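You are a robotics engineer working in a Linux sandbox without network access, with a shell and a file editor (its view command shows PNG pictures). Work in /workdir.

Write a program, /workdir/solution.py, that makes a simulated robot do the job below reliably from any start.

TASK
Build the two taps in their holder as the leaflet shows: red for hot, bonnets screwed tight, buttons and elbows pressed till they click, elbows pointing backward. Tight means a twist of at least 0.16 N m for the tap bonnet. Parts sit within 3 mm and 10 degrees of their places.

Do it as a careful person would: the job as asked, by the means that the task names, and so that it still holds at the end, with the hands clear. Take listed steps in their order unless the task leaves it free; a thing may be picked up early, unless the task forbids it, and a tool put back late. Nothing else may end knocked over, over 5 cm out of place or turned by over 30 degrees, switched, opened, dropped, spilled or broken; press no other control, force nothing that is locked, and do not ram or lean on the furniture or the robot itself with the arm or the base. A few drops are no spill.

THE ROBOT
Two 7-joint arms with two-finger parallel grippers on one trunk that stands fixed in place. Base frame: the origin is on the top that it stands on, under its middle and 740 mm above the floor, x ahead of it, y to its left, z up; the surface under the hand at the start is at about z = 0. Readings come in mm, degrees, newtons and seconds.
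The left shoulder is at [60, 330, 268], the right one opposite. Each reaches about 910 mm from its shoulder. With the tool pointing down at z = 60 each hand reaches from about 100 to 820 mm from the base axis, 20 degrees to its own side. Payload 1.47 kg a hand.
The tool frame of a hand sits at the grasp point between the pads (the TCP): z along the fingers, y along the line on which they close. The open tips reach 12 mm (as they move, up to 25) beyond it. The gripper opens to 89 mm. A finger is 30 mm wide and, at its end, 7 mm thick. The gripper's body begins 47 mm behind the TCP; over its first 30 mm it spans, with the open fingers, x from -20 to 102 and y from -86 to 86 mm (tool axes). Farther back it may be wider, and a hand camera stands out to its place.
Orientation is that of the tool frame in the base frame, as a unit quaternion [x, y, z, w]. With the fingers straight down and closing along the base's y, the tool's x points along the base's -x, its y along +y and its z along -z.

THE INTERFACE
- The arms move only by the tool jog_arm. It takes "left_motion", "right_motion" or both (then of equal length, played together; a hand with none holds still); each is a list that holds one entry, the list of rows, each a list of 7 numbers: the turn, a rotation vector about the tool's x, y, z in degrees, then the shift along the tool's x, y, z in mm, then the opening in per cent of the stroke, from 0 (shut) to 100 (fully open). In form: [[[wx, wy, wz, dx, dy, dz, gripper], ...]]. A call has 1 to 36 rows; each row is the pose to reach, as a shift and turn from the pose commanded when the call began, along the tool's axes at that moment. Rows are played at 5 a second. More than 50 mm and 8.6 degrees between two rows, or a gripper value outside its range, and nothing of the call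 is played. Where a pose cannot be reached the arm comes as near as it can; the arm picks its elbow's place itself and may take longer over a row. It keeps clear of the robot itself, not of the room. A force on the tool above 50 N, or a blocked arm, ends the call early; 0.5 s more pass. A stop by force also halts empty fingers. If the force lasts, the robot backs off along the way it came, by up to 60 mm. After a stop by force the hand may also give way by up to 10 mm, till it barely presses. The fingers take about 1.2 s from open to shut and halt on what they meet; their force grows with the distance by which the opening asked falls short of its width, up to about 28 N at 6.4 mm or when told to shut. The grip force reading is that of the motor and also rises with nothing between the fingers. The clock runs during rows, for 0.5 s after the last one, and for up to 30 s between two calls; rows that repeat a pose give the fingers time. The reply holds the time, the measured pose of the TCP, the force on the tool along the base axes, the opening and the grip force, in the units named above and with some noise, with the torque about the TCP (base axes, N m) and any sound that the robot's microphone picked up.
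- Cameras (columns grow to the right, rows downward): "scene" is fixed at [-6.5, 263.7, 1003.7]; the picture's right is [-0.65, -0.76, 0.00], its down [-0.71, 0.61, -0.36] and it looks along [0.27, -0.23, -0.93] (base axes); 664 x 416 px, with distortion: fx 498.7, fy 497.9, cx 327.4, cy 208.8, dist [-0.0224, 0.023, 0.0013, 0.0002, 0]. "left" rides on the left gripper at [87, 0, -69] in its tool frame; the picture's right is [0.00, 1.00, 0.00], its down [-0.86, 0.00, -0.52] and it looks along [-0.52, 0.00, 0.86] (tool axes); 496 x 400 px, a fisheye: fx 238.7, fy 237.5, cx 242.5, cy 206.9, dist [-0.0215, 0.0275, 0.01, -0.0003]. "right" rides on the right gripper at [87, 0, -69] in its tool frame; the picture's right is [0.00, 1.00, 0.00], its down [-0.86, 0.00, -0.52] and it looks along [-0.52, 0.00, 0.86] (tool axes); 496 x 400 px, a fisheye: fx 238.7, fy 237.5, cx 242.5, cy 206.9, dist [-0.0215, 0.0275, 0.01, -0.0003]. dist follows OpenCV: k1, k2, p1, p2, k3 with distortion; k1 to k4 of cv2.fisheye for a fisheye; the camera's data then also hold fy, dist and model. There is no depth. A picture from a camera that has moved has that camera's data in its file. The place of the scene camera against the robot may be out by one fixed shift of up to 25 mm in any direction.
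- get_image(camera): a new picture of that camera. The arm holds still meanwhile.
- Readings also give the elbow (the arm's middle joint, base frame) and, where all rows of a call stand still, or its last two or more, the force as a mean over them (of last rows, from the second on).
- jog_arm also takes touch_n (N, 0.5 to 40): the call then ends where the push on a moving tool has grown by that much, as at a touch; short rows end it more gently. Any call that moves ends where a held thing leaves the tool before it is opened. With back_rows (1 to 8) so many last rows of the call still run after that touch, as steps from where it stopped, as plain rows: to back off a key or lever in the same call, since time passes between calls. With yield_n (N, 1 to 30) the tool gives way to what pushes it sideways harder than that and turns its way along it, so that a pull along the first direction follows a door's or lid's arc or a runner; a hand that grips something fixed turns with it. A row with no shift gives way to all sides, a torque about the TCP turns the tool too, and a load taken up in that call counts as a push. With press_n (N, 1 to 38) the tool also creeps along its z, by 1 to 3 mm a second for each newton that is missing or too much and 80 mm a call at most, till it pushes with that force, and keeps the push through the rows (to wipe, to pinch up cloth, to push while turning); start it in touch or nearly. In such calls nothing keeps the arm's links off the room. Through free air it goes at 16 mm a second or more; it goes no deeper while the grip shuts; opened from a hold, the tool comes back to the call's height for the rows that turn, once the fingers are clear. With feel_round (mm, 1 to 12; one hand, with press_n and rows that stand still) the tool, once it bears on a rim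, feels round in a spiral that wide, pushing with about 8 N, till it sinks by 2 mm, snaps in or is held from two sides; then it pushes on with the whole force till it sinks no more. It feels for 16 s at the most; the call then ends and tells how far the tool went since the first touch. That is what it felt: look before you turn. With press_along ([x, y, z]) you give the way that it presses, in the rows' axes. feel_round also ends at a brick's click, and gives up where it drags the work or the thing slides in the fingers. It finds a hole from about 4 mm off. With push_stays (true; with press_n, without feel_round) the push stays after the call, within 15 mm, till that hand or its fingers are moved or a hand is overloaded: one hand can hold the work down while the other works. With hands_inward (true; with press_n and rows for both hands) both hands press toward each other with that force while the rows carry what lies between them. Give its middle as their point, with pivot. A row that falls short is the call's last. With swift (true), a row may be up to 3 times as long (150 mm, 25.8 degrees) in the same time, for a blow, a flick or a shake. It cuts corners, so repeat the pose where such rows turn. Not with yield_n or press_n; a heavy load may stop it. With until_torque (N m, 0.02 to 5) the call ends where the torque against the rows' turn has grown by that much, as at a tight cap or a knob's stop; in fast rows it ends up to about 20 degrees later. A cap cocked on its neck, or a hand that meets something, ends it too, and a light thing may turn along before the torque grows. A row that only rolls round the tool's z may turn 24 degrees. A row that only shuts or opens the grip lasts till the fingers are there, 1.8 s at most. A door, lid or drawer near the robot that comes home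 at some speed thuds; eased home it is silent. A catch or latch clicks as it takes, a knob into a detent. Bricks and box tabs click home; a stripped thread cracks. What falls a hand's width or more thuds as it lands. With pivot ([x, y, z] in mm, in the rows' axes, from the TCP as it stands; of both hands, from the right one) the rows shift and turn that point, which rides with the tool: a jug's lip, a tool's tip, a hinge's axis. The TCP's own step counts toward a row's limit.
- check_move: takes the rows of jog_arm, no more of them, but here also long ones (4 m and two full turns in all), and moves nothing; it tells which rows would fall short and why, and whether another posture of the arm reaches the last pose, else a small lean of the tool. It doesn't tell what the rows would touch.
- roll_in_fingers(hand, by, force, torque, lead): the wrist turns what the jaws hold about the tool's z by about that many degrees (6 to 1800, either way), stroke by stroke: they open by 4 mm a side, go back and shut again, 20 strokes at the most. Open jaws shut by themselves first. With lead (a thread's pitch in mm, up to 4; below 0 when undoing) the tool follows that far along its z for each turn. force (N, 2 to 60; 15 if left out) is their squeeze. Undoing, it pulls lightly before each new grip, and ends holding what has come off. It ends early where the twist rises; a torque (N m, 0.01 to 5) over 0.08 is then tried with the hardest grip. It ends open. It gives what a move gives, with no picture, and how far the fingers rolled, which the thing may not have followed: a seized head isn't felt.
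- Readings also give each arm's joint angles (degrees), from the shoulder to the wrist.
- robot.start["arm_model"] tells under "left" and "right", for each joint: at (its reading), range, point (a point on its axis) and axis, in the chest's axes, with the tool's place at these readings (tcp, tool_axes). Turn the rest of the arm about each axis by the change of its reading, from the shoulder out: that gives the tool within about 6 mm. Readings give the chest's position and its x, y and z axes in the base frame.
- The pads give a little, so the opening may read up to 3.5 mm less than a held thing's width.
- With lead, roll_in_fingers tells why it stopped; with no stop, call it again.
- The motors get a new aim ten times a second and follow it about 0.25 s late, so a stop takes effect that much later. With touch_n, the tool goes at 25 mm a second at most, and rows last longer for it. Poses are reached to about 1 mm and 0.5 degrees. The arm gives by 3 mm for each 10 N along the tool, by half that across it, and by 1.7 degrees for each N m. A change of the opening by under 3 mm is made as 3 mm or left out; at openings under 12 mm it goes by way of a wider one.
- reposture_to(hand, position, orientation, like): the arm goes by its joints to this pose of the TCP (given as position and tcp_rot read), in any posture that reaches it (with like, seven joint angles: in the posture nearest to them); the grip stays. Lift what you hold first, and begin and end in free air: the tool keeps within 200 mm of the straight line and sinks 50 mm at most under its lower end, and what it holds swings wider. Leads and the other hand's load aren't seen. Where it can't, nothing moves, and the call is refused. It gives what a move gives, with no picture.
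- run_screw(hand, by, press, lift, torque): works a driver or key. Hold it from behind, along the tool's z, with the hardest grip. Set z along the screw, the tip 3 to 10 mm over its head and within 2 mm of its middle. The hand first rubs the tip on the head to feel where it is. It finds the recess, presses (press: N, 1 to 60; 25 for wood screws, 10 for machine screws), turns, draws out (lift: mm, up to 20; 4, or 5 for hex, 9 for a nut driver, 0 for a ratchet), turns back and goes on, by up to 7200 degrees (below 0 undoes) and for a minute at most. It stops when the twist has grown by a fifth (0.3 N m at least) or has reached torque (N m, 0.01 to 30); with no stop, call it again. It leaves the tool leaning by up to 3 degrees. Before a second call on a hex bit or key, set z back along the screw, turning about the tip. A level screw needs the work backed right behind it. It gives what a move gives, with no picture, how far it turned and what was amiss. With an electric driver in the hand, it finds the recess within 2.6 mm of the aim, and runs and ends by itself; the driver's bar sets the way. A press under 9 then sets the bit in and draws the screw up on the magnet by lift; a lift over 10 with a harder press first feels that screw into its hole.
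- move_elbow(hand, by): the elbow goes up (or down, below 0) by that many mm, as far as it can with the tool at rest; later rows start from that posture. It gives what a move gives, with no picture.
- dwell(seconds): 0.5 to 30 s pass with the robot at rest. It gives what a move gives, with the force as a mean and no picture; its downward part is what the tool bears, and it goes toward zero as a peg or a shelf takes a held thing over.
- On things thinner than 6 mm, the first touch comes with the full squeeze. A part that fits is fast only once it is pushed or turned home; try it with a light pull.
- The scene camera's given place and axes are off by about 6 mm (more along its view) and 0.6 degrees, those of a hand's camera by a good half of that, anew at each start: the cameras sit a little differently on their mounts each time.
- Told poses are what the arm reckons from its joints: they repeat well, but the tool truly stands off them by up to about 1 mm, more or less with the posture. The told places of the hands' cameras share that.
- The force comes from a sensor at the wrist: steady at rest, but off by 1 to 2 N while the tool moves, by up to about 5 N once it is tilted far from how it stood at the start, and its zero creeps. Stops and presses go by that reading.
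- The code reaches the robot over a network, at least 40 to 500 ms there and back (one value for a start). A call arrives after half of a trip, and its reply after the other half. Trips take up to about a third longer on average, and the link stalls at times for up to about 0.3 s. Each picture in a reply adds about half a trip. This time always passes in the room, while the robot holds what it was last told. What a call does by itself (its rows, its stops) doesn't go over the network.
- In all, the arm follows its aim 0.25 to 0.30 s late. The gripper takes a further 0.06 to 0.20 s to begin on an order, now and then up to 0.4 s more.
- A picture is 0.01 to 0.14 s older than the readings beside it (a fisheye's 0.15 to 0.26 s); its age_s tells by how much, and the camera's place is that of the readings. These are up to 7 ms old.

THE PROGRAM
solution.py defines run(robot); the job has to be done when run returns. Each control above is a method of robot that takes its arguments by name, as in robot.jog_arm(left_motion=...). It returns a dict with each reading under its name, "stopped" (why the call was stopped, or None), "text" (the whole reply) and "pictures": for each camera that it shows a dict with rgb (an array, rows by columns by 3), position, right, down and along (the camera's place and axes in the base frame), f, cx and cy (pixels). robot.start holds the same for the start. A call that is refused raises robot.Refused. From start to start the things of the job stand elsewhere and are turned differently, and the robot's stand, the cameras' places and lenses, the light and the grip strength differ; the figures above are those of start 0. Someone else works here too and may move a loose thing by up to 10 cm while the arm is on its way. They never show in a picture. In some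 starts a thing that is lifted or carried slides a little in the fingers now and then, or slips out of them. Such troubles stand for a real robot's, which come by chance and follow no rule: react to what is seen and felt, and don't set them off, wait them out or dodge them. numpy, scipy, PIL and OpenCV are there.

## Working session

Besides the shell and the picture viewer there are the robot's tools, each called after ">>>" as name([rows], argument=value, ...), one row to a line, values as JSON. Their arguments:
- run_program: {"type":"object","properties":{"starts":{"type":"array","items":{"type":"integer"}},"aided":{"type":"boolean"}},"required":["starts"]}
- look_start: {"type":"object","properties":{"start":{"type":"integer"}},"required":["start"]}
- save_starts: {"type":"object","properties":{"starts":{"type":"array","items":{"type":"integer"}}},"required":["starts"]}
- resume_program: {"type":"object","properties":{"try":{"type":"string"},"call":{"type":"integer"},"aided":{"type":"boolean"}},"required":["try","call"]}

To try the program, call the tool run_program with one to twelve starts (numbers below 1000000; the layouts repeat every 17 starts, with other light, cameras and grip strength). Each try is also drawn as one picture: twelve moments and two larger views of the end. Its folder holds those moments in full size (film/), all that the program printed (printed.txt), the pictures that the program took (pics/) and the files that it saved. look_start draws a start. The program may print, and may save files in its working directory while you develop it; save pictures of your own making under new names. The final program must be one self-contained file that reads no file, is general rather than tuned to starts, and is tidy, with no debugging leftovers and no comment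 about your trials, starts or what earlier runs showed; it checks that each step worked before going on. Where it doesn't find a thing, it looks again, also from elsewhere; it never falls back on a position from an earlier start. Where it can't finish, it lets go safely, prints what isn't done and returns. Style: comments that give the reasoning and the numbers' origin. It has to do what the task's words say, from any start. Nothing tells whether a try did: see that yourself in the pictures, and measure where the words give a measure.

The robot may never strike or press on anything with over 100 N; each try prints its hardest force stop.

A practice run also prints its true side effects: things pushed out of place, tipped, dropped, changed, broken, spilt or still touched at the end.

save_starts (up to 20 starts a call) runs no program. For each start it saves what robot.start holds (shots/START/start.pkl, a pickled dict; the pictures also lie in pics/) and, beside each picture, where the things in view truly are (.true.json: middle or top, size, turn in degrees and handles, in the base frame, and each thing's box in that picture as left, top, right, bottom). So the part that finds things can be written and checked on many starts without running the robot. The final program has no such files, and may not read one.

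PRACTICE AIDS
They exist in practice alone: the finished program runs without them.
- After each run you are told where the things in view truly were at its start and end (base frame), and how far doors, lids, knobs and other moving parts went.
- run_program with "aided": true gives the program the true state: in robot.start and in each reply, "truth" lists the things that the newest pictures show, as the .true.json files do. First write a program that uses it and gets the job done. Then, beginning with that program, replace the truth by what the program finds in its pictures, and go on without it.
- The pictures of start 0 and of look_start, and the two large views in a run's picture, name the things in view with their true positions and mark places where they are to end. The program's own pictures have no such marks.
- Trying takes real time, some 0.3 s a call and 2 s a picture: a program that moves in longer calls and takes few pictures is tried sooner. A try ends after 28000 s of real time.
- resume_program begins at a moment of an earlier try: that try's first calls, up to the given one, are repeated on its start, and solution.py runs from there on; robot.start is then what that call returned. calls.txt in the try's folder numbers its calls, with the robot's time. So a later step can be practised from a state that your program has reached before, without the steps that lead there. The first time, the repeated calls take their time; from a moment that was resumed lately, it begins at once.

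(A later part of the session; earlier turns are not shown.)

```bash
cd /workdir && cat src/60_finding.py
```

```text
# ---------------------------------------------------------------- finding the parts

KINDS = {"orange": ["seal"], "brass": ["washer"], "red": ["plunger", "button", "elbow"],
         "blue": ["plunger", "button", "elbow"]}


class Part:
    """A part: its kind, its colour (white or steel if it has no strong one), its pose and how well that fits."""

    def __init__(self, kind, colour, T, score=0.0):
        self.kind, self.colour, self.T, self.score = kind, colour, T, score
        self.shape = SHAPES[kind]

    @property
    def middle(self):
        return placed(self.T, self.shape.middle)

    @property
    def cloud(self):
        return placed(self.T, self.shape.cloud)

    def end_for_end(self):
        return Part(self.kind, self.colour, self.T @ pose(UPSIDE_DOWN, self.shape.height * Z), self.score)

    def edges(self, eye, among=()):
        """The edge points that show from an eye, among other parts: the outline by its colour, creases by their shading."""
        edges, outline, visible = (array[0] for array in self.shape.edges(eye[None]))
        for other in among:
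            T = np.linalg.inv(other.T) @ self.T
            visible &= other.shape.misses(placed(T, eye[None]), placed(T, edges[None, :, 0] + edges[:, 2]))[1][0]
        drops = outline[:, None, None] * np.array(DROPS.get(self.colour, (0, 0, 0)))
        return np.concatenate([edges, drops], 1)[visible]


def best_views(shots, point, radius, count=6):
    """The nearest pictures that show all round a point."""
    around = point + radius * np.array([X, -X, Y, -Y, 0.5 * Z, -0.3 * Z])
    shots = sorted(shots, key=lambda shot: np.linalg.norm(shot.eye - point))
    return [shot for shot in shots[:3 * count] if unit(shot.eye - point)[2] > 0.55 and shot.sees(around).all()][:count]


def edge_field(shot, colour, window, zoom):
    """Where a part of the colour may have an edge in a window of a picture, with zoom pixels to the millimetre."""
    if colour in HUES:
        # The colour's strength is scaled to run from 0 to 1; blurred as it is, its edge then has a slope of a quarter.
        strength = np.maximum(cv2.GaussianBlur(shot.rgb[window] / shot.cast, (0, 0), 0.8) @ np.float32(DROPS[colour]), 0)
        most, tint = (cv2.dilate(image, np.ones((7, 7))) for image in (strength, shot.tints([colour], window)))
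        return -4 * np.dstack(np.gradient(strength)[::-1]) * (tint / (most + 3))[..., None]
    # White and steel may be lighter or darker than what is behind them, so only an edge's direction counts.
    texture = shot.texture(1.0 if colour == "steel" else 0.6, window)
    field = texture[..., :2] / (texture[..., 2:] + 8 * shot.grain)
    # Wire glints in spots, which tells a coil from the straight edge of something else.
    return field * np.minimum(shot.spots(1.5 * zoom, window) / 1.5, 1)[..., None] if colour == "steel" else field


def match(kind, colour, poses, views, within, step):
    """Of the poses, each shifted on the level by up to within, the one whose edges the pictures bear out best."""
    shape, steps = SHAPES[kind], np.arange(-within, within + 0.01, step)
    offsets = np.array([(x, y, 0) for x in steps for y in steps if np.hypot(x, y) < within + step])
    scores, counts = np.zeros((len(poses), len(offsets))), np.zeros(len(poses))
    middle = placed(poses, shape.middle[None]).mean((0, 1))
    for shot in views:
        edges, outline, visible = shape.edges(placed(np.linalg.inv(poses), shot.eye[None])[:, 0])
        shows = outline if colour in HUES else visible
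        which = np.nonzero(shows)[0]
        uv, _, normal = shot.trace(carried(poses[which], edges[shows]))
        pixels = uv[:, None] + (shot.project(middle + offsets) - shot.project(middle))
        low, high = (np.clip(bound, 0, shot.rgb.shape[1::-1]).astype(int) for bound in (uv.min(0) - 30, uv.max(0) + 30))
        field = edge_field(shot, colour, np.s_[low[1]:high[1], low[0]:high[0]], shot.scale[0] / np.linalg.norm(middle - shot.eye))
        if colour not in HUES:
            normal = np.c_[normal[:, 0] ** 2 - normal[:, 1] ** 2, 2 * normal[:, 0] * normal[:, 1]]
        fits = np.einsum("ijk,ik->ij", shot.sample(pixels - low, field), normal.astype(np.float32))
        scores += np.add.reduceat(fits, np.searchsorted(which, np.arange(len(poses))))
        counts += shows.sum(1)
    # An edge that is not there counts against the pose, so that a larger shape does not win by its size.
    # Few things lie upside down, so that needs more proof.
    gain = scores - (((0.05 if shape.coils else 0.3) + 0.08 * (poses[:, 2, 2] < -0.5)) * counts)[:, None]
    best, offset = np.unravel_index(gain.argmax(), gain.shape)
    return Part(kind, colour, shifted(poses[best], offsets[offset]), scores[best, offset] / counts[best]), gain.max() / len(views)


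def recognise(kinds, colour, place, floors, shots, within=6.0):
    """The part, in one of its resting poses near a place, that fits the pictures best; None if they do not show it."""
    fits = []
    for kind in kinds:
        shape = SHAPES[kind]
        views = best_views(shots, place * (1, 1, 0) + (floors[0] + shape.middle[2]) * Z, shape.radius + 5)
        poses = np.array([pose(turn(Z, yaw), (*place[:2], floor)) @ rest for floor in floors for rest in shape.rests
                          for yaw in ([0] if shape.round and abs(rest[2, 2]) > 0.99 else range(0, 360, 15))])
        if views:
            fits.append(match(kind, colour, poses, views, within, 1.2))
    return max(fits, key=lambda fit: fit[1])[0] if fits else None


def lying_spring(middle, views):
    """The spring that best fits lying near a point. From above, its upper wires are stripes 3.5 mm apart."""
    steps, yaws = np.arange(-18, 18.1, 0.5), np.arange(0, 180, 7.5)
    offsets = np.stack(np.meshgrid(steps, steps, [3.5], indexing="ij"), -1)[:, :, 0]
    waves = np.exp(2j * np.pi / 3.5 * (offsets @ turn(Z, yaws[:, None])[:, :, 0].T))
    stripes = np.zeros(waves.shape)
    for shot in views:
        light = shot.sample(shot.project(middle + offsets), shot.light())
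        light -= cv2.GaussianBlur(light, (0, 0), 4)
        stripes += np.abs(ndimage.gaussian_filter(light[..., None] * waves, (7, 7, 0))) / len(views)
    stripes[np.linalg.norm(offsets, axis=2) > 11] = 0
    i, j, k = np.unravel_index(stripes.argmax(), stripes.shape)
    # The wire's helix runs 5 degrees askew. A standing spring has stripes every way, which counts against it;
    # what is left is 0.03 or more for a lying one and under 0.02 for an edge of something else.
    T = pose(turn(Z, yaws[k] - 5) @ LYING, middle + offsets[i, j] * (1, 1, 0)) @ pose(p=-SHAPES["spring"].middle)
    return Part("spring", "steel", T, 12 * (stripes[i, j, k] - 2.5 * np.median(stripes[i, j])))


def spring_at(place, floors, shots):
    """The spring, standing or lying, that fits a place best; None if the pictures do not show the place."""
    standing = recognise(["spring"], "steel", place, floors, shots, 3.6)
    if standing is None:
        return None
    lying = lying_spring(standing.middle - Z, best_views(shots, standing.middle, 10, 4))
    return lying if lying.score > 0.3 else standing


def block_at(chamber, shots):
    """The whole block, given one of its chambers."""
    views = best_views(shots, chamber.middle, 60, 4) or best_views(shots, chamber.middle, 20, 4)
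    part = chamber
    for yaws, within in ((range(0, 360, 6), 1.2), (np.arange(-4, 4.1), 2.4)):
        yaws = heading(part.T[:3, 0]) + np.array(yaws)
        poses = np.array([pose(turn(Z, yaw), chamber.T[:3, 3]) @ pose(p=y * Y) for yaw in yaws for y in TAPS])
        halves = [match("block", "white", half, views, within, 1.2) for half in np.array_split(poses, 4)]
        part = max(halves, key=lambda fit: fit[1])[0]
    return part


def refine(part, shots, tilt=0.0, rise=0.0, among=()):
    """Fits a part's pose closely, by the edges that other parts do not hide.

    tilt (degrees) and rise (mm) say how freely it may leave the pose it has.
    """
    middle, start = part.middle, part.T
    if part.shape.coils:
        # Thin wire has no edges to speak of, so the search is repeated in finer steps.
        views = best_views(shots, middle, 10) or shots
        return match(part.kind, part.colour, start[None], views, 1.5, 0.3)[0] if abs(start[2, 2]) > 0.9 else lying_spring(middle, views)

    def place(x, shot):
        return pose(turn(x[3:], 1), middle + x[:3]) @ shifted(start, -middle)

    x, agree = adjust(place, lambda eye: part.edges(eye, among), np.array([5, 5, rise, tilt, tilt, 15]) + 0.001, shots, (3, 2, 2))
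    return Part(part.kind, part.colour, place(x, None), agree)


def settle(part, shots):
    """A loose part's pose, closely. It lies as it would on a level unless it plainly leans on an edge."""
    free = part
    for _ in range(2):
        free = refine(free, shots, tilt=10, rise=3)
    leaning = np.linalg.norm(rotvec(free.T[:3, :3] @ part.T[:3, :3].T)[:2]) > 8
    level = refine(part, shots, rise=0.5)
    part = free if leaning and free.score > level.score + 0.05 else level
    return part.end_for_end() if part.kind == "button" and hole_below(part, shots) < 0 else part


def hole_below(button, shots):
    """Above 0 if the dark hole that takes the stem is in the button's lower end, as far as either end shows."""
    proof = 0.0
    for shot, (height, out) in itertools.product(shots, ((0, -1), (button.shape.height, 1))):
        face = placed(button.T, ring(height * Z, 8, BRIGHT)[:, 0])
        facing = out * button.T[:3, 2] @ unit(shot.eye - face.mean(0))
        if facing > 0.2 and shot.sees(face).all():
            # From the side the hole is a mere slit, so the darkest spot near the middle stands for it.
            bright = cv2.GaussianBlur(shot.rgb.max(2), (0, 0), 0.7)
            hole, face = (shot.sample(shot.project(points)[None], bright) for points in (placed(button.T, tube(3, height - 1, height + 1, 0.7)), face))
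            # It has 0.55 of the face's brightness, against 0.95 on the plain end.
            proof -= out * facing * (0.76 - hole.min() / np.median(face))
    return proof


def plan_views(shots, low, high, levels):
    """Maps of the bench at some heights, 2 mm to a cell: each strong colour, how spotted it is and how dark."""
    axes = [np.arange(a, b, 2.0) for a, b in zip(low, high)]
    grid = np.stack(np.meshgrid(*axes, [0], indexing="ij"), -1)[:, :, 0]
    total = np.zeros((len(levels), *grid.shape[:2], 7), np.float32)
    for shot in shots:
        window = tuple(slice(*np.searchsorted(axis, middle + np.array([-1.2, 1.2]) * shot.eye[2]))
                       for axis, middle in zip(axes, shot.eye))
        if grid[window].size:
            light = shot.light()
            images = shot.tints(HUES), np.dstack([shot.spots(3 * shot.scale[0] / shot.eye[2]),
                                                  np.percentile(light[:220], 75) - light, np.ones_like(light)])
            for level, z in zip(total, levels):
                points = grid[window] + z * Z
                uv, weight = shot.project(points), shot.sees(points) * np.clip(unit(shot.eye - points)[..., 2] - 0.6, 0, 1)
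                level[window] += weight[..., None] * np.dstack([shot.sample(uv, image) for image in images])
    maps = np.moveaxis(total[..., :-1] / (total[..., -1:] + 0.03), -1, 0)
    return grid, dict(zip((*HUES, "spots", "dark"), maps), seen=total[0, ..., -1])


def board_in(shots, grid, dark):
    """The parts board, a dark rectangle of 220 by 190 mm, or None."""
    # What a disc of 70 mm cannot enter is a part at the board's edge.
    inner = ndimage.distance_transform_edt(ndimage.binary_fill_holes(dark)) > 17
    labels, count = ndimage.label(inner)
    for label in range(1, count + 1):
        middle, size, angle = cv2.minAreaRect(grid[labels == label][:, :2].astype(np.float32))
        if abs(min(size) + 70 - 190) < 15 and abs(max(size) + 70 - 220) < 15:
            first = pose(turn(Z, angle + 90 * (size[1] > size[0])), (*middle, 0))
            corners = np.array([(110, 95, BOARD), (-110, 95, BOARD), (-110, -95, BOARD), (110, -95, BOARD)])
            edges = np.concatenate([line(a, b, np.cross(unit(b - a), Z), -BRIGHT, 20) for a, b in zip(corners, np.roll(corners, -1, 0))])

            def place(x, shot):
                return first @ pose(turn(Z, x[2]), (*x[:2], 0))

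            return place(adjust(place, lambda eye: edges, (5, 5, 3), best_views(shots, first[:3, 3], 20), (4, 2))[0], None)
    return None


class Bench:
    """What is known to stand where."""

    def __init__(self, arms):
        # The mast between the arms with its foot and bracket, and the arms' feet with their flanges and plugs.
        # A wall behind the mast keeps the arms in front of it.
        self.fixed = [tube(30, 600, 600, 1.5), tube(50, 48, 48, 1.5), box((-110, -35, 103), (67, 35, 103), 1.5),
                      box((-250, -25, 600), (0, 25, 600), 1.5)]
        self.fixed += [cloud + arm.foot for arm in arms for cloud in (
            tube(65, 22, 22, 1.5), tube(50, 200, 200, 1.5), box((-100, -40, 70), (-45, 40, 70), 1.5))]
        self.holder = self.board = None
        self.missed = []   # the kinds of the parts that have gone missing, and where they last were
        self.clutter, self.rails, self.pegs = [], [], []
        self.loose, self.fitted = [], []
        self.specks = []   # small grey things, which may be springs that were not seen well enough

    def room(self, without=None):
        clouds = self.fixed + self.clutter + self.rails + self.pegs
        clouds += [part.cloud for part in self.loose + self.fitted if part is not without]
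        clouds += [tube(3, 10, 10, 1) + speck.T[:3, 3] for speck in self.specks if speck is not without]
        if self.holder is not None:
            # The plate, the tabs by which it is screwed down, and the sockets.
            clouds += [placed(self.holder, cloud) for cloud in (
                box((-49, -84, PLATE), (67, 84, PLATE), 1), box((-12, -104, PLATE), (12, 104, PLATE), 1),
                *(tube(14, SOCKET_TOP, SOCKET_TOP, 1, (0, y)) for y in TAPS))]
        if self.board is not None:
            clouds.append(placed(self.board, box((-110, -95, BOARD), (110, 95, BOARD), 1)))
        # Till stock is taken, the block counts as the tallest loose part; any part may come to stand on the board.
        tallest = max([SHAPES["bonnet"].height] + [part.shape.height for part in self.loose]) if self.clutter else 56
        return Room(clouds, tallest + BOARD + 4)

    def floors(self, point, margin=12):
        """The heights on which something at a point may stand."""
        heights = [0.0]
        for T, middle, half, top in ((self.board, (0, 0), (110, 95), BOARD), (self.holder, (9, 0), (58, 84), PLATE)):
            if T is not None:
                inside = (half - np.abs(placed(np.linalg.inv(T), point)[:2] - middle)).min()
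                heights = [top] if inside > margin else heights + [top] * int(inside > -margin)
        return heights

    def clearings(self, room):
        """Places on the bare bench near the holder with 50 mm free all round, the roomiest first."""
        free = ndimage.distance_transform_edt(room.grown[1] == 0)
        places = np.array([(x, self.holder[1, 3] + y, 0) for x in range(160, 481, 20) for y in range(-400, 401, 20)])
        width = free.take(room.cells(places)).clip(None, 130) - np.linalg.norm(places - self.holder[:3, 3], axis=1) / 20
        found = []
        for place in places[np.argsort(-width)]:
            if free.take(room.cells(place)) > 50 and all(np.linalg.norm(place - other) > 90 for other in found):
                found.append(place)
        return found

    def candidates(self, kind, colour):
        """The loose parts that may be the one wanted, the likeliest first."""
        parts = [part for part in self.loose if part.kind == kind and (part.colour == colour or part.colour not in SIDES)]
        specks = [speck for speck in self.specks if speck.kind == kind and speck.score > 0]
        return [part for group in (parts, specks) for part in sorted(group, key=lambda part: -part.score)]

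    def forget(self, part):
        self.loose, self.specks = ([other for other in group if other is not part] for group in (self.loose, self.specks))

    def chart(self, shots):
        """Takes stock of the whole bench. The parts lie within 490 mm to either side of the holder."""
        points = clutter_in(shots)
        leaflet, on_it = leaflet_in(points)
        points = points[~on_it]
        # What the pictures do not cover is kept clear of: the wall 445 mm behind the holder, the bins along it,
        # cartons from 630 mm ahead of the robot, and the next workplace's leaflet to either side.
        x, y = self.holder[:2, 3]
        unseen = [box((x + 445, -1000, 2000), (850, 1000, 2000), 2), box((min(x + 395, 630), -700, 100), (750, 900, 100), 2),
                  *(box((x + 170, y + side * 560, 280), (750, y + side * 1000, 280), 2) for side in (1, -1))]
        # What is higher than the block, the tallest of the parts, is clutter for sure.
        self.clutter = [leaflet, filled(points[points[:, 2] > 64]), *unseen]
        self.scan(shots, np.array([300, y, 0]), np.array([340, 490]), close=False)
        # Low edges that belong to no part are clutter too.
        parts = spatial.KDTree(np.concatenate([part.cloud[:, :2] for part in self.loose] + [np.zeros((1, 2))]))
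        self.clutter.append(filled(points[parts.query(points[:, :2])[0] > 16]))
        things = spatial.KDTree(np.concatenate(self.clutter)[:, :2])
        self.specks = [speck for speck in self.specks if things.query(speck.middle[:2])[0] > 10]

    def scan(self, shots, middle, half, close):
        """Looks for loose parts within half (x and y) of a point, and takes down what it finds."""
        grid, maps = plan_views(shots, middle[:2] - half, middle[:2] + half, (7, 20, 56))
        local = placed(np.linalg.inv(self.holder), grid)
        local[..., 1] = np.abs(local[..., 1])
        if self.board is None:
            self.board = board_in(shots, grid, (maps["dark"][0] > 0.4) & (np.abs(local[..., :2] - (9, 0)) > (64, 90)).any(-1))
        # Nothing is looked for at the rim of what was seen, nor among the things of the next workplace to the left.
        seen = maps["seen"] > (0.5 if close else 0.2)
        inner = ndimage.binary_erosion(seen, iterations=8) & (grid[..., 0] > -90) & (grid[..., 1] < self.holder[1, 3] + 510)
        taken = ~seen | (np.linalg.norm(local[..., :2] - (0, SPACING), axis=-1) < 16)

        def cells(points):
            return tuple(np.rint((points[..., :2] - grid[0, 0, :2]) / 2).astype(int).clip(0, np.array(taken.shape) - 1).T)

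        def take(cloud, margin):
            free = np.ones_like(taken)
            free[cells(cloud)] = False
            taken[ndimage.distance_transform_edt(free) <= margin / 2] = True

        def peaks(level, least):
            spots = maps["spots"][level]
            top = (spots == ndimage.maximum_filter(spots, 7)) & (spots > least) & inner & ~taken
            return grid[top][np.argsort(-spots[top])]

        take(np.concatenate(self.fixed + self.clutter + [part.cloud for part in self.fitted]), 3)
        label = (np.abs(local[..., :2] - (-34, SPACING)) < (14, 31)).all(-1)
        found = []
        for colour, kinds in KINDS.items():
            labels, count = ndimage.label((maps[colour][:2].max(0) > 0.5) & ~taken & ~(label & (colour in SIDES)))
            for patch in (labels == k + 1 for k in range(count)):
                # The smallest part, a washer on its edge, covers 90 square mm; an elbow, blurred by its height, 1300.
                if 12 < patch.sum() < 400 and inner[patch].any():
                    place = grid[patch].mean(0)
                    part = recognise(kinds, colour, place, self.floors(place) + [RAIL] * (colour == "brass"), shots)
                    if part is not None and part.score > 0.35:
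                        found.append(part)
        if self.board is not None and not self.rails:
            # Rails and pegs are as dark as the board. A rail lies under each washer, a peg 55 mm from it across the board's middle.
            for part in found:
                if part.kind == "washer" and part.T[2, 3] > PLATE + 1:
                    x, y, _ = placed(np.linalg.inv(self.board), part.middle)
                    self.rails.append(placed(self.board, box((x - 15, y - 4, RAIL), (x + 15, y + 4, RAIL), 1)))
                    self.pegs.append(placed(self.board, tube(3.5, 15, 15, 1, (x - 55 * np.sign(x), y))))
        for cloud in [part.cloud for part in found] + self.rails:
            take(cloud, 5)
        # The labels' letters, the screws in the tabs and the corners of plate and board make spots too.
        taken |= label | (np.linalg.norm(local[..., :2] - (0, 97), axis=-1) < 14)
        take(placed(self.holder, np.array([(x, y, 0) for x in (-49, 67) for y in (-84, 84)])), 6)
        if self.board is not None:
            take(placed(self.board, np.array([(x, y, 0) for x in (-110, 110) for y in (-95, 95)])), 6)
        if not self.fitted:
            chambers = [recognise(["chamber"], "white", place, self.floors(place), shots, 12) for place in peaks(2, 2.5)[:25]]
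            chambers = sorted((part for part in chambers if part is not None and part.score > 0.45), key=lambda part: -part.score)
            blocks = [block_at(chamber, shots) for chamber in chambers[:2]]
            if blocks and max(block.score for block in blocks) > 0.35:
                found.append(max(blocks, key=lambda block: block.score))
                take(found[-1].cloud, 8)
        for place in peaks(1, 2.5):
            if not taken[cells(place)]:
                part = recognise(["bonnet"], "white", place, self.floors(place), shots, 12)
                if part is not None and part.score > 0.5 and not taken[cells(part.middle)]:
                    found.append(part)
                    take(part.cloud, 6)
        specks = []
        take(np.concatenate(self.clutter), 10)
        for place in peaks(0, 1.8):
            part = None if taken[cells(place)] else spring_at(place, self.floors(place), shots)
            on_peg = any(np.linalg.norm((peg.mean(0) - place)[:2]) < 6 for peg in self.pegs)
            if part is not None and part.score > (0.5 if on_peg else 0.3):
                found.append(part)
                take(part.cloud, 4)
            elif part is not None:
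                # From afar a spring on the grey bench is no more than a speck; on the dark board it mostly stands out.
                likely = 0 if close or on_peg else 0.3 if max(self.floors(place, 0)) else 1
                specks.append(Part("spring", "steel", pose(p=place + max(self.floors(place, 0)) * Z),
                                   likely * (part.score + 0.1 * maps["spots"][0][cells(place)])))

        def same_place(a, b):
            return np.linalg.norm((a.middle - b.middle)[:2]) < 12

        # Close pictures show their middle well. Elsewhere they are no better than those before, and a miss proves nothing.
        known = [part for part in self.loose if not close or np.linalg.norm((part.middle - middle)[:2]) > 45]
        found = [new for new in found if not any(same_place(old, new) and old.kind != new.kind and old.score > new.score for old in known)]
        self.loose = [old for old in known if not any(same_place(old, new) for new in found)] + found
        self.specks = [speck for speck in [old for old in self.specks if not inner[cells(old.middle)]] + specks
                       if not any(same_place(speck, part) for part in self.loose)]
```

```bash
cd /workdir && cat src/30_arm.py
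```

```text
# ---------------------------------------------------------------- the arms

# Balls that stand for the right arm stretched upright (the left is its mirror image): link, middle
# from the foot, radius. They were matched to the arms' outlines in pictures, and
# round the foot to the distances at which the robot stops its hands.
BODY = np.array([
    (0, 0, 0, 5, 58), (0, 0, 0, 55, 72), (0, 0, 0, 105, 60), (1, 0, 0, 160, 57), (1, 0, 0, 215, 52),
    (1, 0, 0, 268, 57), (1, 0, 45, 268, 54), (2, 0, 95, 268, 40), (2, 0, 95, 330, 45), (2, 0, 50, 390, 48),
    (2, 0, 0, 420, 48), (3, 10, 0, 500, 48), (3, 52, 0, 561, 50), (4, 52, -90, 561, 48), (4, 20, -85, 620, 42),
    (4, -15, -40, 665, 44), (4, -25, 0, 700, 44), (5, -25, 0, 770, 42), (5, -25, -55, 840, 36), (5, -25, -65, 904, 38),
    (6, -25, 0, 904, 42), (6, -101, 0, 870, 42), (6, -101, 0, 925, 44), (6, -101, 0, 980, 42)], float)

# The same for the hand, in the tool frame: the fingers' tips, the fingers, their links, the body, the camera and the box opposite.
HAND_BALLS = np.array([(x, side * y, z, radius) for side in (1, -1) for x, y, z, radius in (
    (8, 15, 17, 13), (-8, 15, 17, 13), (0, 18, -8, 20), (0, 36, -42, 30), (0, 22, -90, 38))] + [(92, 0, -78, 26), (-42, 0, -95, 23)], float)
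STROKE = 88.8       # the fingers' widest opening
CRUISE = 140.0      # an empty hand stays above jars and boxes even where the map has missed them
CRAMPED = -0.55     # the least merit of a posture that is still worth a try: the robot may stop short of it
STANDOFF = 30.0     # the open fingers come and go along their own direction for this far


def standing_off(T):
    return T @ pose(p=-STANDOFF * Z)


def in_the_clear(T, room, points):
    """The lowest pose over T in which the points that ride with the tool have as much room as they can get."""
    rises = np.arange(0, 161, 5.0)
    cloud = placed(T, points) + rises[:, None, None] * Z
    worth = np.minimum(room.elbowroom(cloud, 8), 14) + np.minimum(cloud[..., 2].min(1) - room.loose_top, 0) - rises / 30
    return shifted(T, rises[worth.argmax()] * Z)


class Arm:
    """One arm: its kinematics, and the robot's calls in terms of poses in the base frame."""

    def __init__(self, robot, side, clicks):
        self.robot, self.side = robot, side
        self.clicks = clicks   # what was heard of catches: True where one took, False where one came undone
        self.sign = 1 if side == "left" else -1
        model = robot.start["arm_model"][side]
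        chest = pose(np.array(robot.start["chest axes"]).T, robot.start["chest position"])
        self.limits = np.array(model["range"])
        self.points = placed(chest, np.array(model["point"]))
        self.axes = unit(np.array(model["axis"]) @ chest[:3, :3].T)
        # The model is told for the posture at the start; it is kept for the arm stretched upright.
        links, points, axes = self.chain(-np.array([model["at"]]))
        self.points, self.axes = points[0], axes[0]
        tool = pose(Rotation.from_matrix(np.array(model["tool_axes"]).T).as_matrix(), model["tcp"])
        self.tool = links[0, -1] @ chest @ tool
        self.foot = self.points[0] * (1, 1, 0)
        # Out of the other arm's way, an arm rests high up on its own side.
        self.rest = self.station(45, 300, 330, 90)
        self.rest_q = self.inverse(self.rest[None])[0][0]
        self.resting = (np.r_[self.body(self.rest_q[None])[0], placed(self.rest, HAND_BALLS[:, :3])][None],
                        np.r_[BODY[:, 4], HAND_BALLS[:, 3]])
        self.other, self.parked = None, True
        self.barred = []   # poses that have not worked out
        # The camera's mount and colour cast, and the holder's pose as this arm reckons it.
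        self.mount, self.cast, self.holder = np.zeros(7), None, None
        self.opening = STROKE
        self.read(robot.start)
        self.aim = self.pose

    # -- kinematics, for many postures at once

    def chain(self, q):
        """How each link has moved from the upright posture, and a point and the axis of each joint."""
        links = np.tile(np.eye(4), (len(q), 8, 1, 1))
        points, axes = np.zeros((2, len(q), 7, 3))
        for j, (point, axis) in enumerate(zip(self.points, self.axes)):
            R, t = links[:, j, :3, :3], links[:, j, :3, 3]
            points[:, j], axes[:, j] = R @ point + t, R @ axis
            R = R @ turn(axis, q[:, j, None])
            links[:, j + 1, :3, :3], links[:, j + 1, :3, 3] = R, points[:, j] - R @ point
        return links, points, axes

    def forward(self, q):
        links, points, axes = self.chain(q)
        return links[:, -1] @ self.tool, points, axes

    def body(self, q):
        """The middles of the balls that stand for the arm."""
        links = self.chain(q)[0][:, BODY[:, 0].astype(int)]
        return (links[..., :3, :3] @ (self.foot + BODY[:, 1:4] * (1, -self.sign, 1))[..., None])[..., 0] + links[..., :3, 3]

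    def rough(self, targets, swivel):
        """A first guess at the postures with the elbow up for tool poses."""
        wrist = targets[:, :3, 3] - 200 * targets[:, :3, 2] - self.foot
        far = np.hypot(wrist[:, 0], wrist[:, 1])
        q = np.zeros((len(targets), 7))
        q[:, 0] = -self.sign * heading(wrist) - swivel
        q[:, 1] = np.interp(far, (150, 400, 700), (-60, -5, 55))
        q[:, 2] = swivel
        q[:, 3] = np.interp(far, (150, 400, 700), (168, 135, 45))
        q[:, 5] = 180 - q[:, 1] - q[:, 3]
        left = rotvec(np.swapaxes(self.forward(q)[0][:, :3, :3], 1, 2) @ targets[:, :3, :3])
        q[:, 6] = left[:, 2] * (self.axes[6] @ self.tool[:3, 2])
        return q

    def inverse(self, targets, swivel=0.0, near=None):
        """Postures for tool poses, with the third joint at swivel or as in the postures near, and which of them exist."""
        q = self.rough(targets, swivel) if near is None else near.copy()
        free = [0, 1, 3, 4, 5, 6]
        for _ in range(30):
            T, points, axes = self.forward(q)
            # 200 mm, about the hand's length, weighs a turn against a shift.
            miss = np.c_[targets[:, :3, 3] - T[:, :3, 3],
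                         200 * np.radians(rotvec(targets[:, :3, :3] @ np.swapaxes(T[:, :3, :3], 1, 2)))]
            if np.abs(miss).max() < 0.1:
                break
            J = np.concatenate([np.cross(axes, T[:, None, :3, 3] - points), 200 * axes], 2)[:, free]
            step = np.degrees(np.linalg.solve(J @ np.swapaxes(J, 1, 2) + 100 * np.eye(6), J @ miss[..., None]))[..., 0]
            q[:, free] += step * np.minimum(1, 25 / (np.abs(step).max(1, keepdims=True) + 1e-9))
        q[:, [0, 4, 6]] = wrap(q[:, [0, 4, 6]])
        return q, (self.play(q) > 3) & (np.abs(miss).max(1) < 1)

    def play(self, q):
        """How far each posture keeps from the joints' limits."""
        return np.minimum(q - self.limits[:, 0], self.limits[:, 1] - q).min(1)

    # -- calls

    def read(self, reply):
        side = self.side
        self.pose = pose(Rotation.from_quat(reply[side + "_tcp_rot"]).as_matrix(), reply[side + "_position"])
        self.q = np.array(reply[side + "_joint angles"])
        self.width = reply[side + "_grip_width"]
        self.force = np.array(reply[side + "_contact_force"])
        self.clicks += [sound == "snap" for sound in re.findall("snap|pop", str(reply.get("heard")))]
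        if reply.get("stopped"):
            self.aim = self.pose
            if "left the tool" in reply["stopped"]:
                raise Trouble("it slipped out of the fingers")
        return reply

    def call(self, control, **arguments):
        try:
            return self.read(getattr(self.robot, control)(**arguments))
        except self.robot.Refused as refusal:
            raise NoWay(f"the robot refused a move ({refusal})") from None

    def rows(self, poses):
        return [[*map(float, rotvec(T[:3, :3])), *map(float, T[:3, 3]), float(100 * self.opening / STROKE)]
                for T in np.linalg.inv(self.aim) @ np.array(poses)]

    def steps(self, path, step):
        """The path cut into rows; a row may be 50 mm and 8.6 degrees long."""
        poses = [self.aim]
        for goal in path:
            last = poses[-1]
            count = max(np.linalg.norm(goal[:3, 3] - last[:3, 3]) / step,
                        np.linalg.norm(rotvec(last[:3, :3].T @ goal[:3, :3])) / 8, 1e-6)
            count = int(np.ceil(count))
            poses += [between(last, goal, (i + 1) / count) for i in range(count)]
        return poses[1:]

    def move(self, *path, step=40, **options):
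        """Go through the poses; tells why the robot stopped, or None."""
        poses = self.steps(path, step)
        for first in range(0, len(poses), 36):
            part = poses[first:first + 36]
            reply = self.call("jog_arm", **{self.side + "_motion": [self.rows(part)]}, **options)
            # The arm gives by up to half a millimetre for each newton.
            short = np.linalg.norm(self.pose[:3, 3] - part[-1][:3, 3]) > 3 + 0.6 * np.linalg.norm(self.force)
            if reply["stopped"] or short:
                self.aim = self.pose
                return reply["stopped"] or "fell short"
            # The robot's own aim is not told. The arm scatters about it, so the readings slowly give it away.
            self.aim = between(part[-1], self.pose, 0.25 * (np.linalg.norm(self.force) < 2))
        return None

    def reposture(self, q):
        """Goes to a posture by the joints; tells whether the robot took it."""
        T = self.forward(q[None])[0][0]
        try:
            reply = self.call("reposture_to", hand=self.side, position=T[:3, 3].tolist(),
                              orientation=Rotation.from_matrix(T[:3, :3]).as_quat().tolist(), like=q.tolist())
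        except NoWay:
            return False
        if reply["stopped"]:
            raise Trouble(reply["stopped"])
        self.aim = T
        return np.abs(self.q - q).max() < 25

    def wait(self):
        self.call("dwell", seconds=0.5)

    def fingers(self, opening):
        """Opens or shuts the fingers, and waits till they stand."""
        self.opening = opening
        self.move(self.aim)
        for _ in range(4):
            before = self.width
            self.wait()
            if abs(self.width - before) < 0.5:
                break

    def look(self):
        """A picture at rest: it is up to 0.26 s old, and the arm follows its aim 0.3 s late."""
        self.wait()
        return Shot(self.robot.get_image(camera=self.side)["pictures"][self.side], self)

    # -- keeping clear

    def gap(self, poses, q, room):
        """How far the arm, in the postures q with the tool at the poses, keeps from the robot and the room."""
        balls, radii = self.body(q), BODY[:, 4]
        far = BODY[:, 0] >= 5
        mine = np.concatenate([balls[:, far], placed(poses, HAND_BALLS[:, :3])], 1), np.r_[radii[far], HAND_BALLS[:, 3]]
        near, other = BODY[:, 0] <= 2, self.other.resting
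        gaps = [(np.linalg.norm(a[:, :, None] - b[:, None], axis=3) - ra[:, None] - rb).min((1, 2))
                for (a, ra), (b, rb) in ((mine, (balls[:, near], radii[near])), (mine, other), ((balls, radii), other))]
        # The map is grown by 25 mm, which stands in for the outer half of each ball.
        around = np.array([X, -X, Y, -Y, -1.4 * Z]) * 0.7
        beyond = BODY[:, 0] >= 3
        under = balls[:, beyond, None] + (around - 0.35 * Z) * radii[beyond, None, None]
        return np.min([*gaps, room.headroom(under.reshape(len(q), -1, 3), 25)], 0)

    def postures(self, poses, room, *others):
        """The best posture for each pose, and a merit for it that is above 0 where it will do.

        The others are poses that go with these, and have to be reached with the elbow in the same place.
        """
        best, merit = np.zeros((len(poses), 7)), np.full(len(poses), -np.inf)
        for swivel in (0, 25, -25, 50, -50):
            # The plain posture with the elbow on top is kept wherever it has room.
            open_ = np.flatnonzero(merit < 0.5)
            if len(open_):
                targets = np.concatenate([group[open_] for group in (poses, *others)])
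                q, exists = self.inverse(targets, swivel)
                worth = np.minimum((self.gap(targets, q, room) - 12) / 30, (self.play(q) - 4) / 12).clip(None, 1)
                for T in self.barred:
                    # What is much like a pose that has failed is a last resort.
                    apart = np.abs((targets - T) * (50, 50, 50, 1)).max((1, 2))
                    exists &= apart > 3
                    worth = np.where(apart > 15, worth, np.minimum(worth, 0) - 0.02)
                worth = np.where(exists, worth - np.abs(worth * swivel) / 70, -np.inf).reshape(-1, len(open_)).min(0)
                better = np.flatnonzero(worth > merit[open_])
                best[open_[better]], merit[open_[better]] = q[better], worth[better]
        return best, merit

    def clearance(self, q, room, points):
        """The room, up to 14 mm, round the arm and round points that ride with the tool; their lowest; the tool's places."""
        poses = self.forward(q)[0]
        cloud = placed(poses, points)
        return np.minimum(self.gap(poses, q, room) + 4, room.elbowroom(cloud, 8)).clip(None, 14), cloud[..., 2].min(1), poses[:, :3, 3]

    def way(self, goal, room, points, cruise, attempt):
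        """Postures through which the arm can go to the goal, all joints at an even pace; None if none are found."""
        ends, heights, places = self.clearance(np.array([self.q, goal]), room, points)

        def free(q):
            # Near its ends a way may be as narrow and as low as they are.
            clear, lowest, path = self.clearance(q, room, points)
            away = np.linalg.norm((path[:, None] - places)[..., :2], axis=2)
            return ((clear >= (ends - 1 + 0.1 * away).min(1).clip(None, 14))
                    & (lowest > (np.minimum(heights, cruise) - 10 + away / 2).min(1).clip(None, cruise))), path

        def passable(a, b):
            good, path = free(np.linspace(a, b, int(np.abs(b - a)[:6].max() / 2.5 + abs(b - a)[6] / 10) + 3))
            # The robot refuses a way that strays 200 mm from the straight line or sinks by 50.
            stray = np.linalg.norm(path - np.linspace(path[0], path[-1], len(path)), axis=1).max()
            return good.all() and stray < 170 and path[:, 2].min() > path[[0, -1], 2].min() - 35

        if attempt == 0 and passable(self.q, goal):
            return [goal]
        # Stops are drawn ever farther from the direct way: shoulder back, elbow open, arm aside and swivelled.
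        share, back, wider, aside, swivel = np.random.default_rng(attempt).uniform(
            (-0.2, -0.6, -0.2, -0.7, -0.7), (1.2, 1, 1, 0.7, 0.7), (500, 5)).T
        far = np.linspace(0.25, 6, len(share)).clip(None, 1)[:, None]
        stops = self.q + share.clip(0, 1)[:, None] * (goal - self.q) + 50 * far * np.c_[
            far[:, 0] * (aside - swivel), -back, far[:, 0] * swivel, -wider, 0 * share, back + wider, 0 * share]
        # Routes grow from both ends till one stop is reached from both.
        trees = [[self.q]], [[goal]]
        for stop in stops[(self.play(stops) > 8) & free(stops)[0]]:
            joined = []
            for tree in trees:
                for route in tree[:1] + sorted(tree[1:], key=lambda route: np.abs(route[-1] - stop).sum())[:2]:
                    if passable(route[-1], stop):
                        joined.append(route)
                        tree.append(route + [stop])
                        break
            if len(joined) == 2:
                route = joined[0] + [stop] + joined[1][::-1]
                for k in range(len(route) - 2, 0, -1):
                    if len(route) > 3 and passable(route[k - 1], route[k + 1]):
                        del route[k]
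                return route[1:]
        return None

    def draped(self, stops, room, points):
        """The way through the stops in short steps, each let down as far as the room allows."""
        route = [self.q]
        for stop in stops:
            poses = self.forward(np.linspace(route[-1], stop, 10))[0]
            length = np.linalg.norm(np.diff(poses[:, :3, 3], axis=0), axis=1).sum()
            route += list(np.linspace(route[-1], stop, int(max(length / 12, np.abs(stop - route[-1]).max() / 5)) + 2)[1:])
        route, drops = np.array(route), np.arange(0, 201, 5.0)
        poses = self.forward(route)[0]
        clouds = placed(poses, points)
        fits = np.array([(room.headroom(clouds - drop * Z, 14) > 8) & (clouds[..., 2].min(1) - drop >= room.loose_top) for drop in drops])
        most = drops[np.maximum(np.cumprod(fits, 0).sum(0) - 1, 0)]
        most[[0, -1]] = 0
        steps = np.abs(np.arange(len(route))[:, None] - np.arange(len(route)))
        for _ in range(3):
            # The way climbs by no more than 15 mm a step.
            low = np.array([shifted(T, -drop * Z) for T, drop in zip(poses, (most + 15 * steps).min(1))])
            q, exists = self.inverse(low, near=route)
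            bad = ~exists | (np.abs(q - route).max(1) > 45) | (self.gap(low, q, room) < self.gap(poses, route, room).clip(None, 20) - 2)
            if not bad.any():
                return q
            most[bad] = 0
        return route

    def low_way(self, goal, room, points, attempt):
        """Of several ways for a load, the shortest and lowest, in short steps; None if none is found."""
        routes = []
        for draw in range(10 * attempt, 10 * attempt + 10):
            stops = self.way(goal, room, points, room.loose_top, draw)
            if stops:
                routes.append(self.draped(stops, room, points))
                if len(stops) == 1:
                    break
        return min(routes, key=lambda route: self.forward(route)[0][:, 2, 3].sum(), default=None)

    def creep(self, route):
        """Goes through postures a row each, which is slower than by the joints; tells whether the robot did so."""
        for stretch in np.array_split(route[1:], (len(route) + 4) // 6):
            stop = self.move(*self.forward(stretch)[0], step=25)
            if stop and stop != "fell short":
                raise Trouble(stop)
            # In rows the robot picks the elbow's place itself, and may stray from the plan.
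            if (stop or np.abs(self.q - stretch[-1]).max() > 8) and not self.reposture(stretch[-1]):
                return False
        return True

    def lift_gap(self, T, room, points):
        """The least gap, up to 12 mm, on the way from a pose straight up into the clear."""
        poses = np.array([between(T, in_the_clear(T, room, points), share) for share in (0.3, 0.6, 1)])
        q, exists = self.inverse(poses, near=np.tile(self.q, (3, 1)))
        return min(np.where(exists, self.gap(poses, q, room), -20).min(), 12)

    def rise(self, room, points):
        """Goes up into the clear; where the robot's own body is in the way, first back along the fingers.

        Asked for a pose that it cannot reach, the robot may swing the elbow far round.
        """
        stop = None
        for _ in range(3):
            back = standing_off(self.aim)
            free = room.headroom(placed(back, points), 1) > 0
            if stop or free and self.lift_gap(back, room, points) > self.lift_gap(self.aim, room, points) + 1:
                self.move(back, step=10, touch_n=10)
            start = in_the_clear(self.aim, room, points)
            stop = self.move(start, step=15) if start[2, 3] > self.aim[2, 3] else None
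            if stop is None:
                return
            if stop != "fell short":
                raise Trouble(stop)

    def travel(self, goal, room, opening, load=None):
        """Goes to a pose in free air, from above, and sets the fingers. load is the points of what is held, in the tool frame."""
        if not self.other.parked:
            self.other.park(room)
        self.parked = False
        q, merit = self.postures(goal[None], room)
        if merit[0] <= CRAMPED:
            raise NoWay(f"the {self.side} arm does not reach {goal[:3, 3].round()}")
        points = envelope(max(opening, self.width), load)
        self.rise(room, points)
        over = in_the_clear(goal, room, points)
        q, exists = self.inverse(over[None], q[0, 2])
        if not exists[0]:
            q, merit = self.postures(over[None], room)
        # The way is planned by the joints, for only so is it known where the elbow will be.
        for attempt in range(4):
            if attempt == 3 or merit[0] <= CRAMPED:
                self.barred.append(goal)
                raise NoWay(f"the {self.side} arm finds no way to {goal[:3, 3].round()}")
            # A load goes low and slowly: should it slip out, it neither falls far nor is flung along the bench.
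            route = self.way(q[0], room, points, CRUISE, attempt) if load is None else self.low_way(q[0], room, points, attempt)
            if route is not None and (all(map(self.reposture, route)) if load is None else self.creep(route)):
                break
        if opening != self.opening:
            self.opening = opening
            self.move(self.aim)
        if over[2, 3] > goal[2, 3]:
            stop = self.move(goal, step=15)
            if stop == "fell short":
                self.barred.append(goal)
                raise NoWay(f"the {self.side} arm fell short of {goal[:3, 3].round()}")
            if stop:
                raise Trouble(stop)

    def park(self, room):
        self.travel(self.rest, room, 0.0)
        self.parked = True

    def station(self, bearing, far, z, twist):
        """A pose round the arm's foot; bearing and twist count towards the arm's own side."""
        return pose(tool_axes(self.sign * (bearing + twist)), self.foot + turn(Z, self.sign * bearing) @ (far, 0, z))
```

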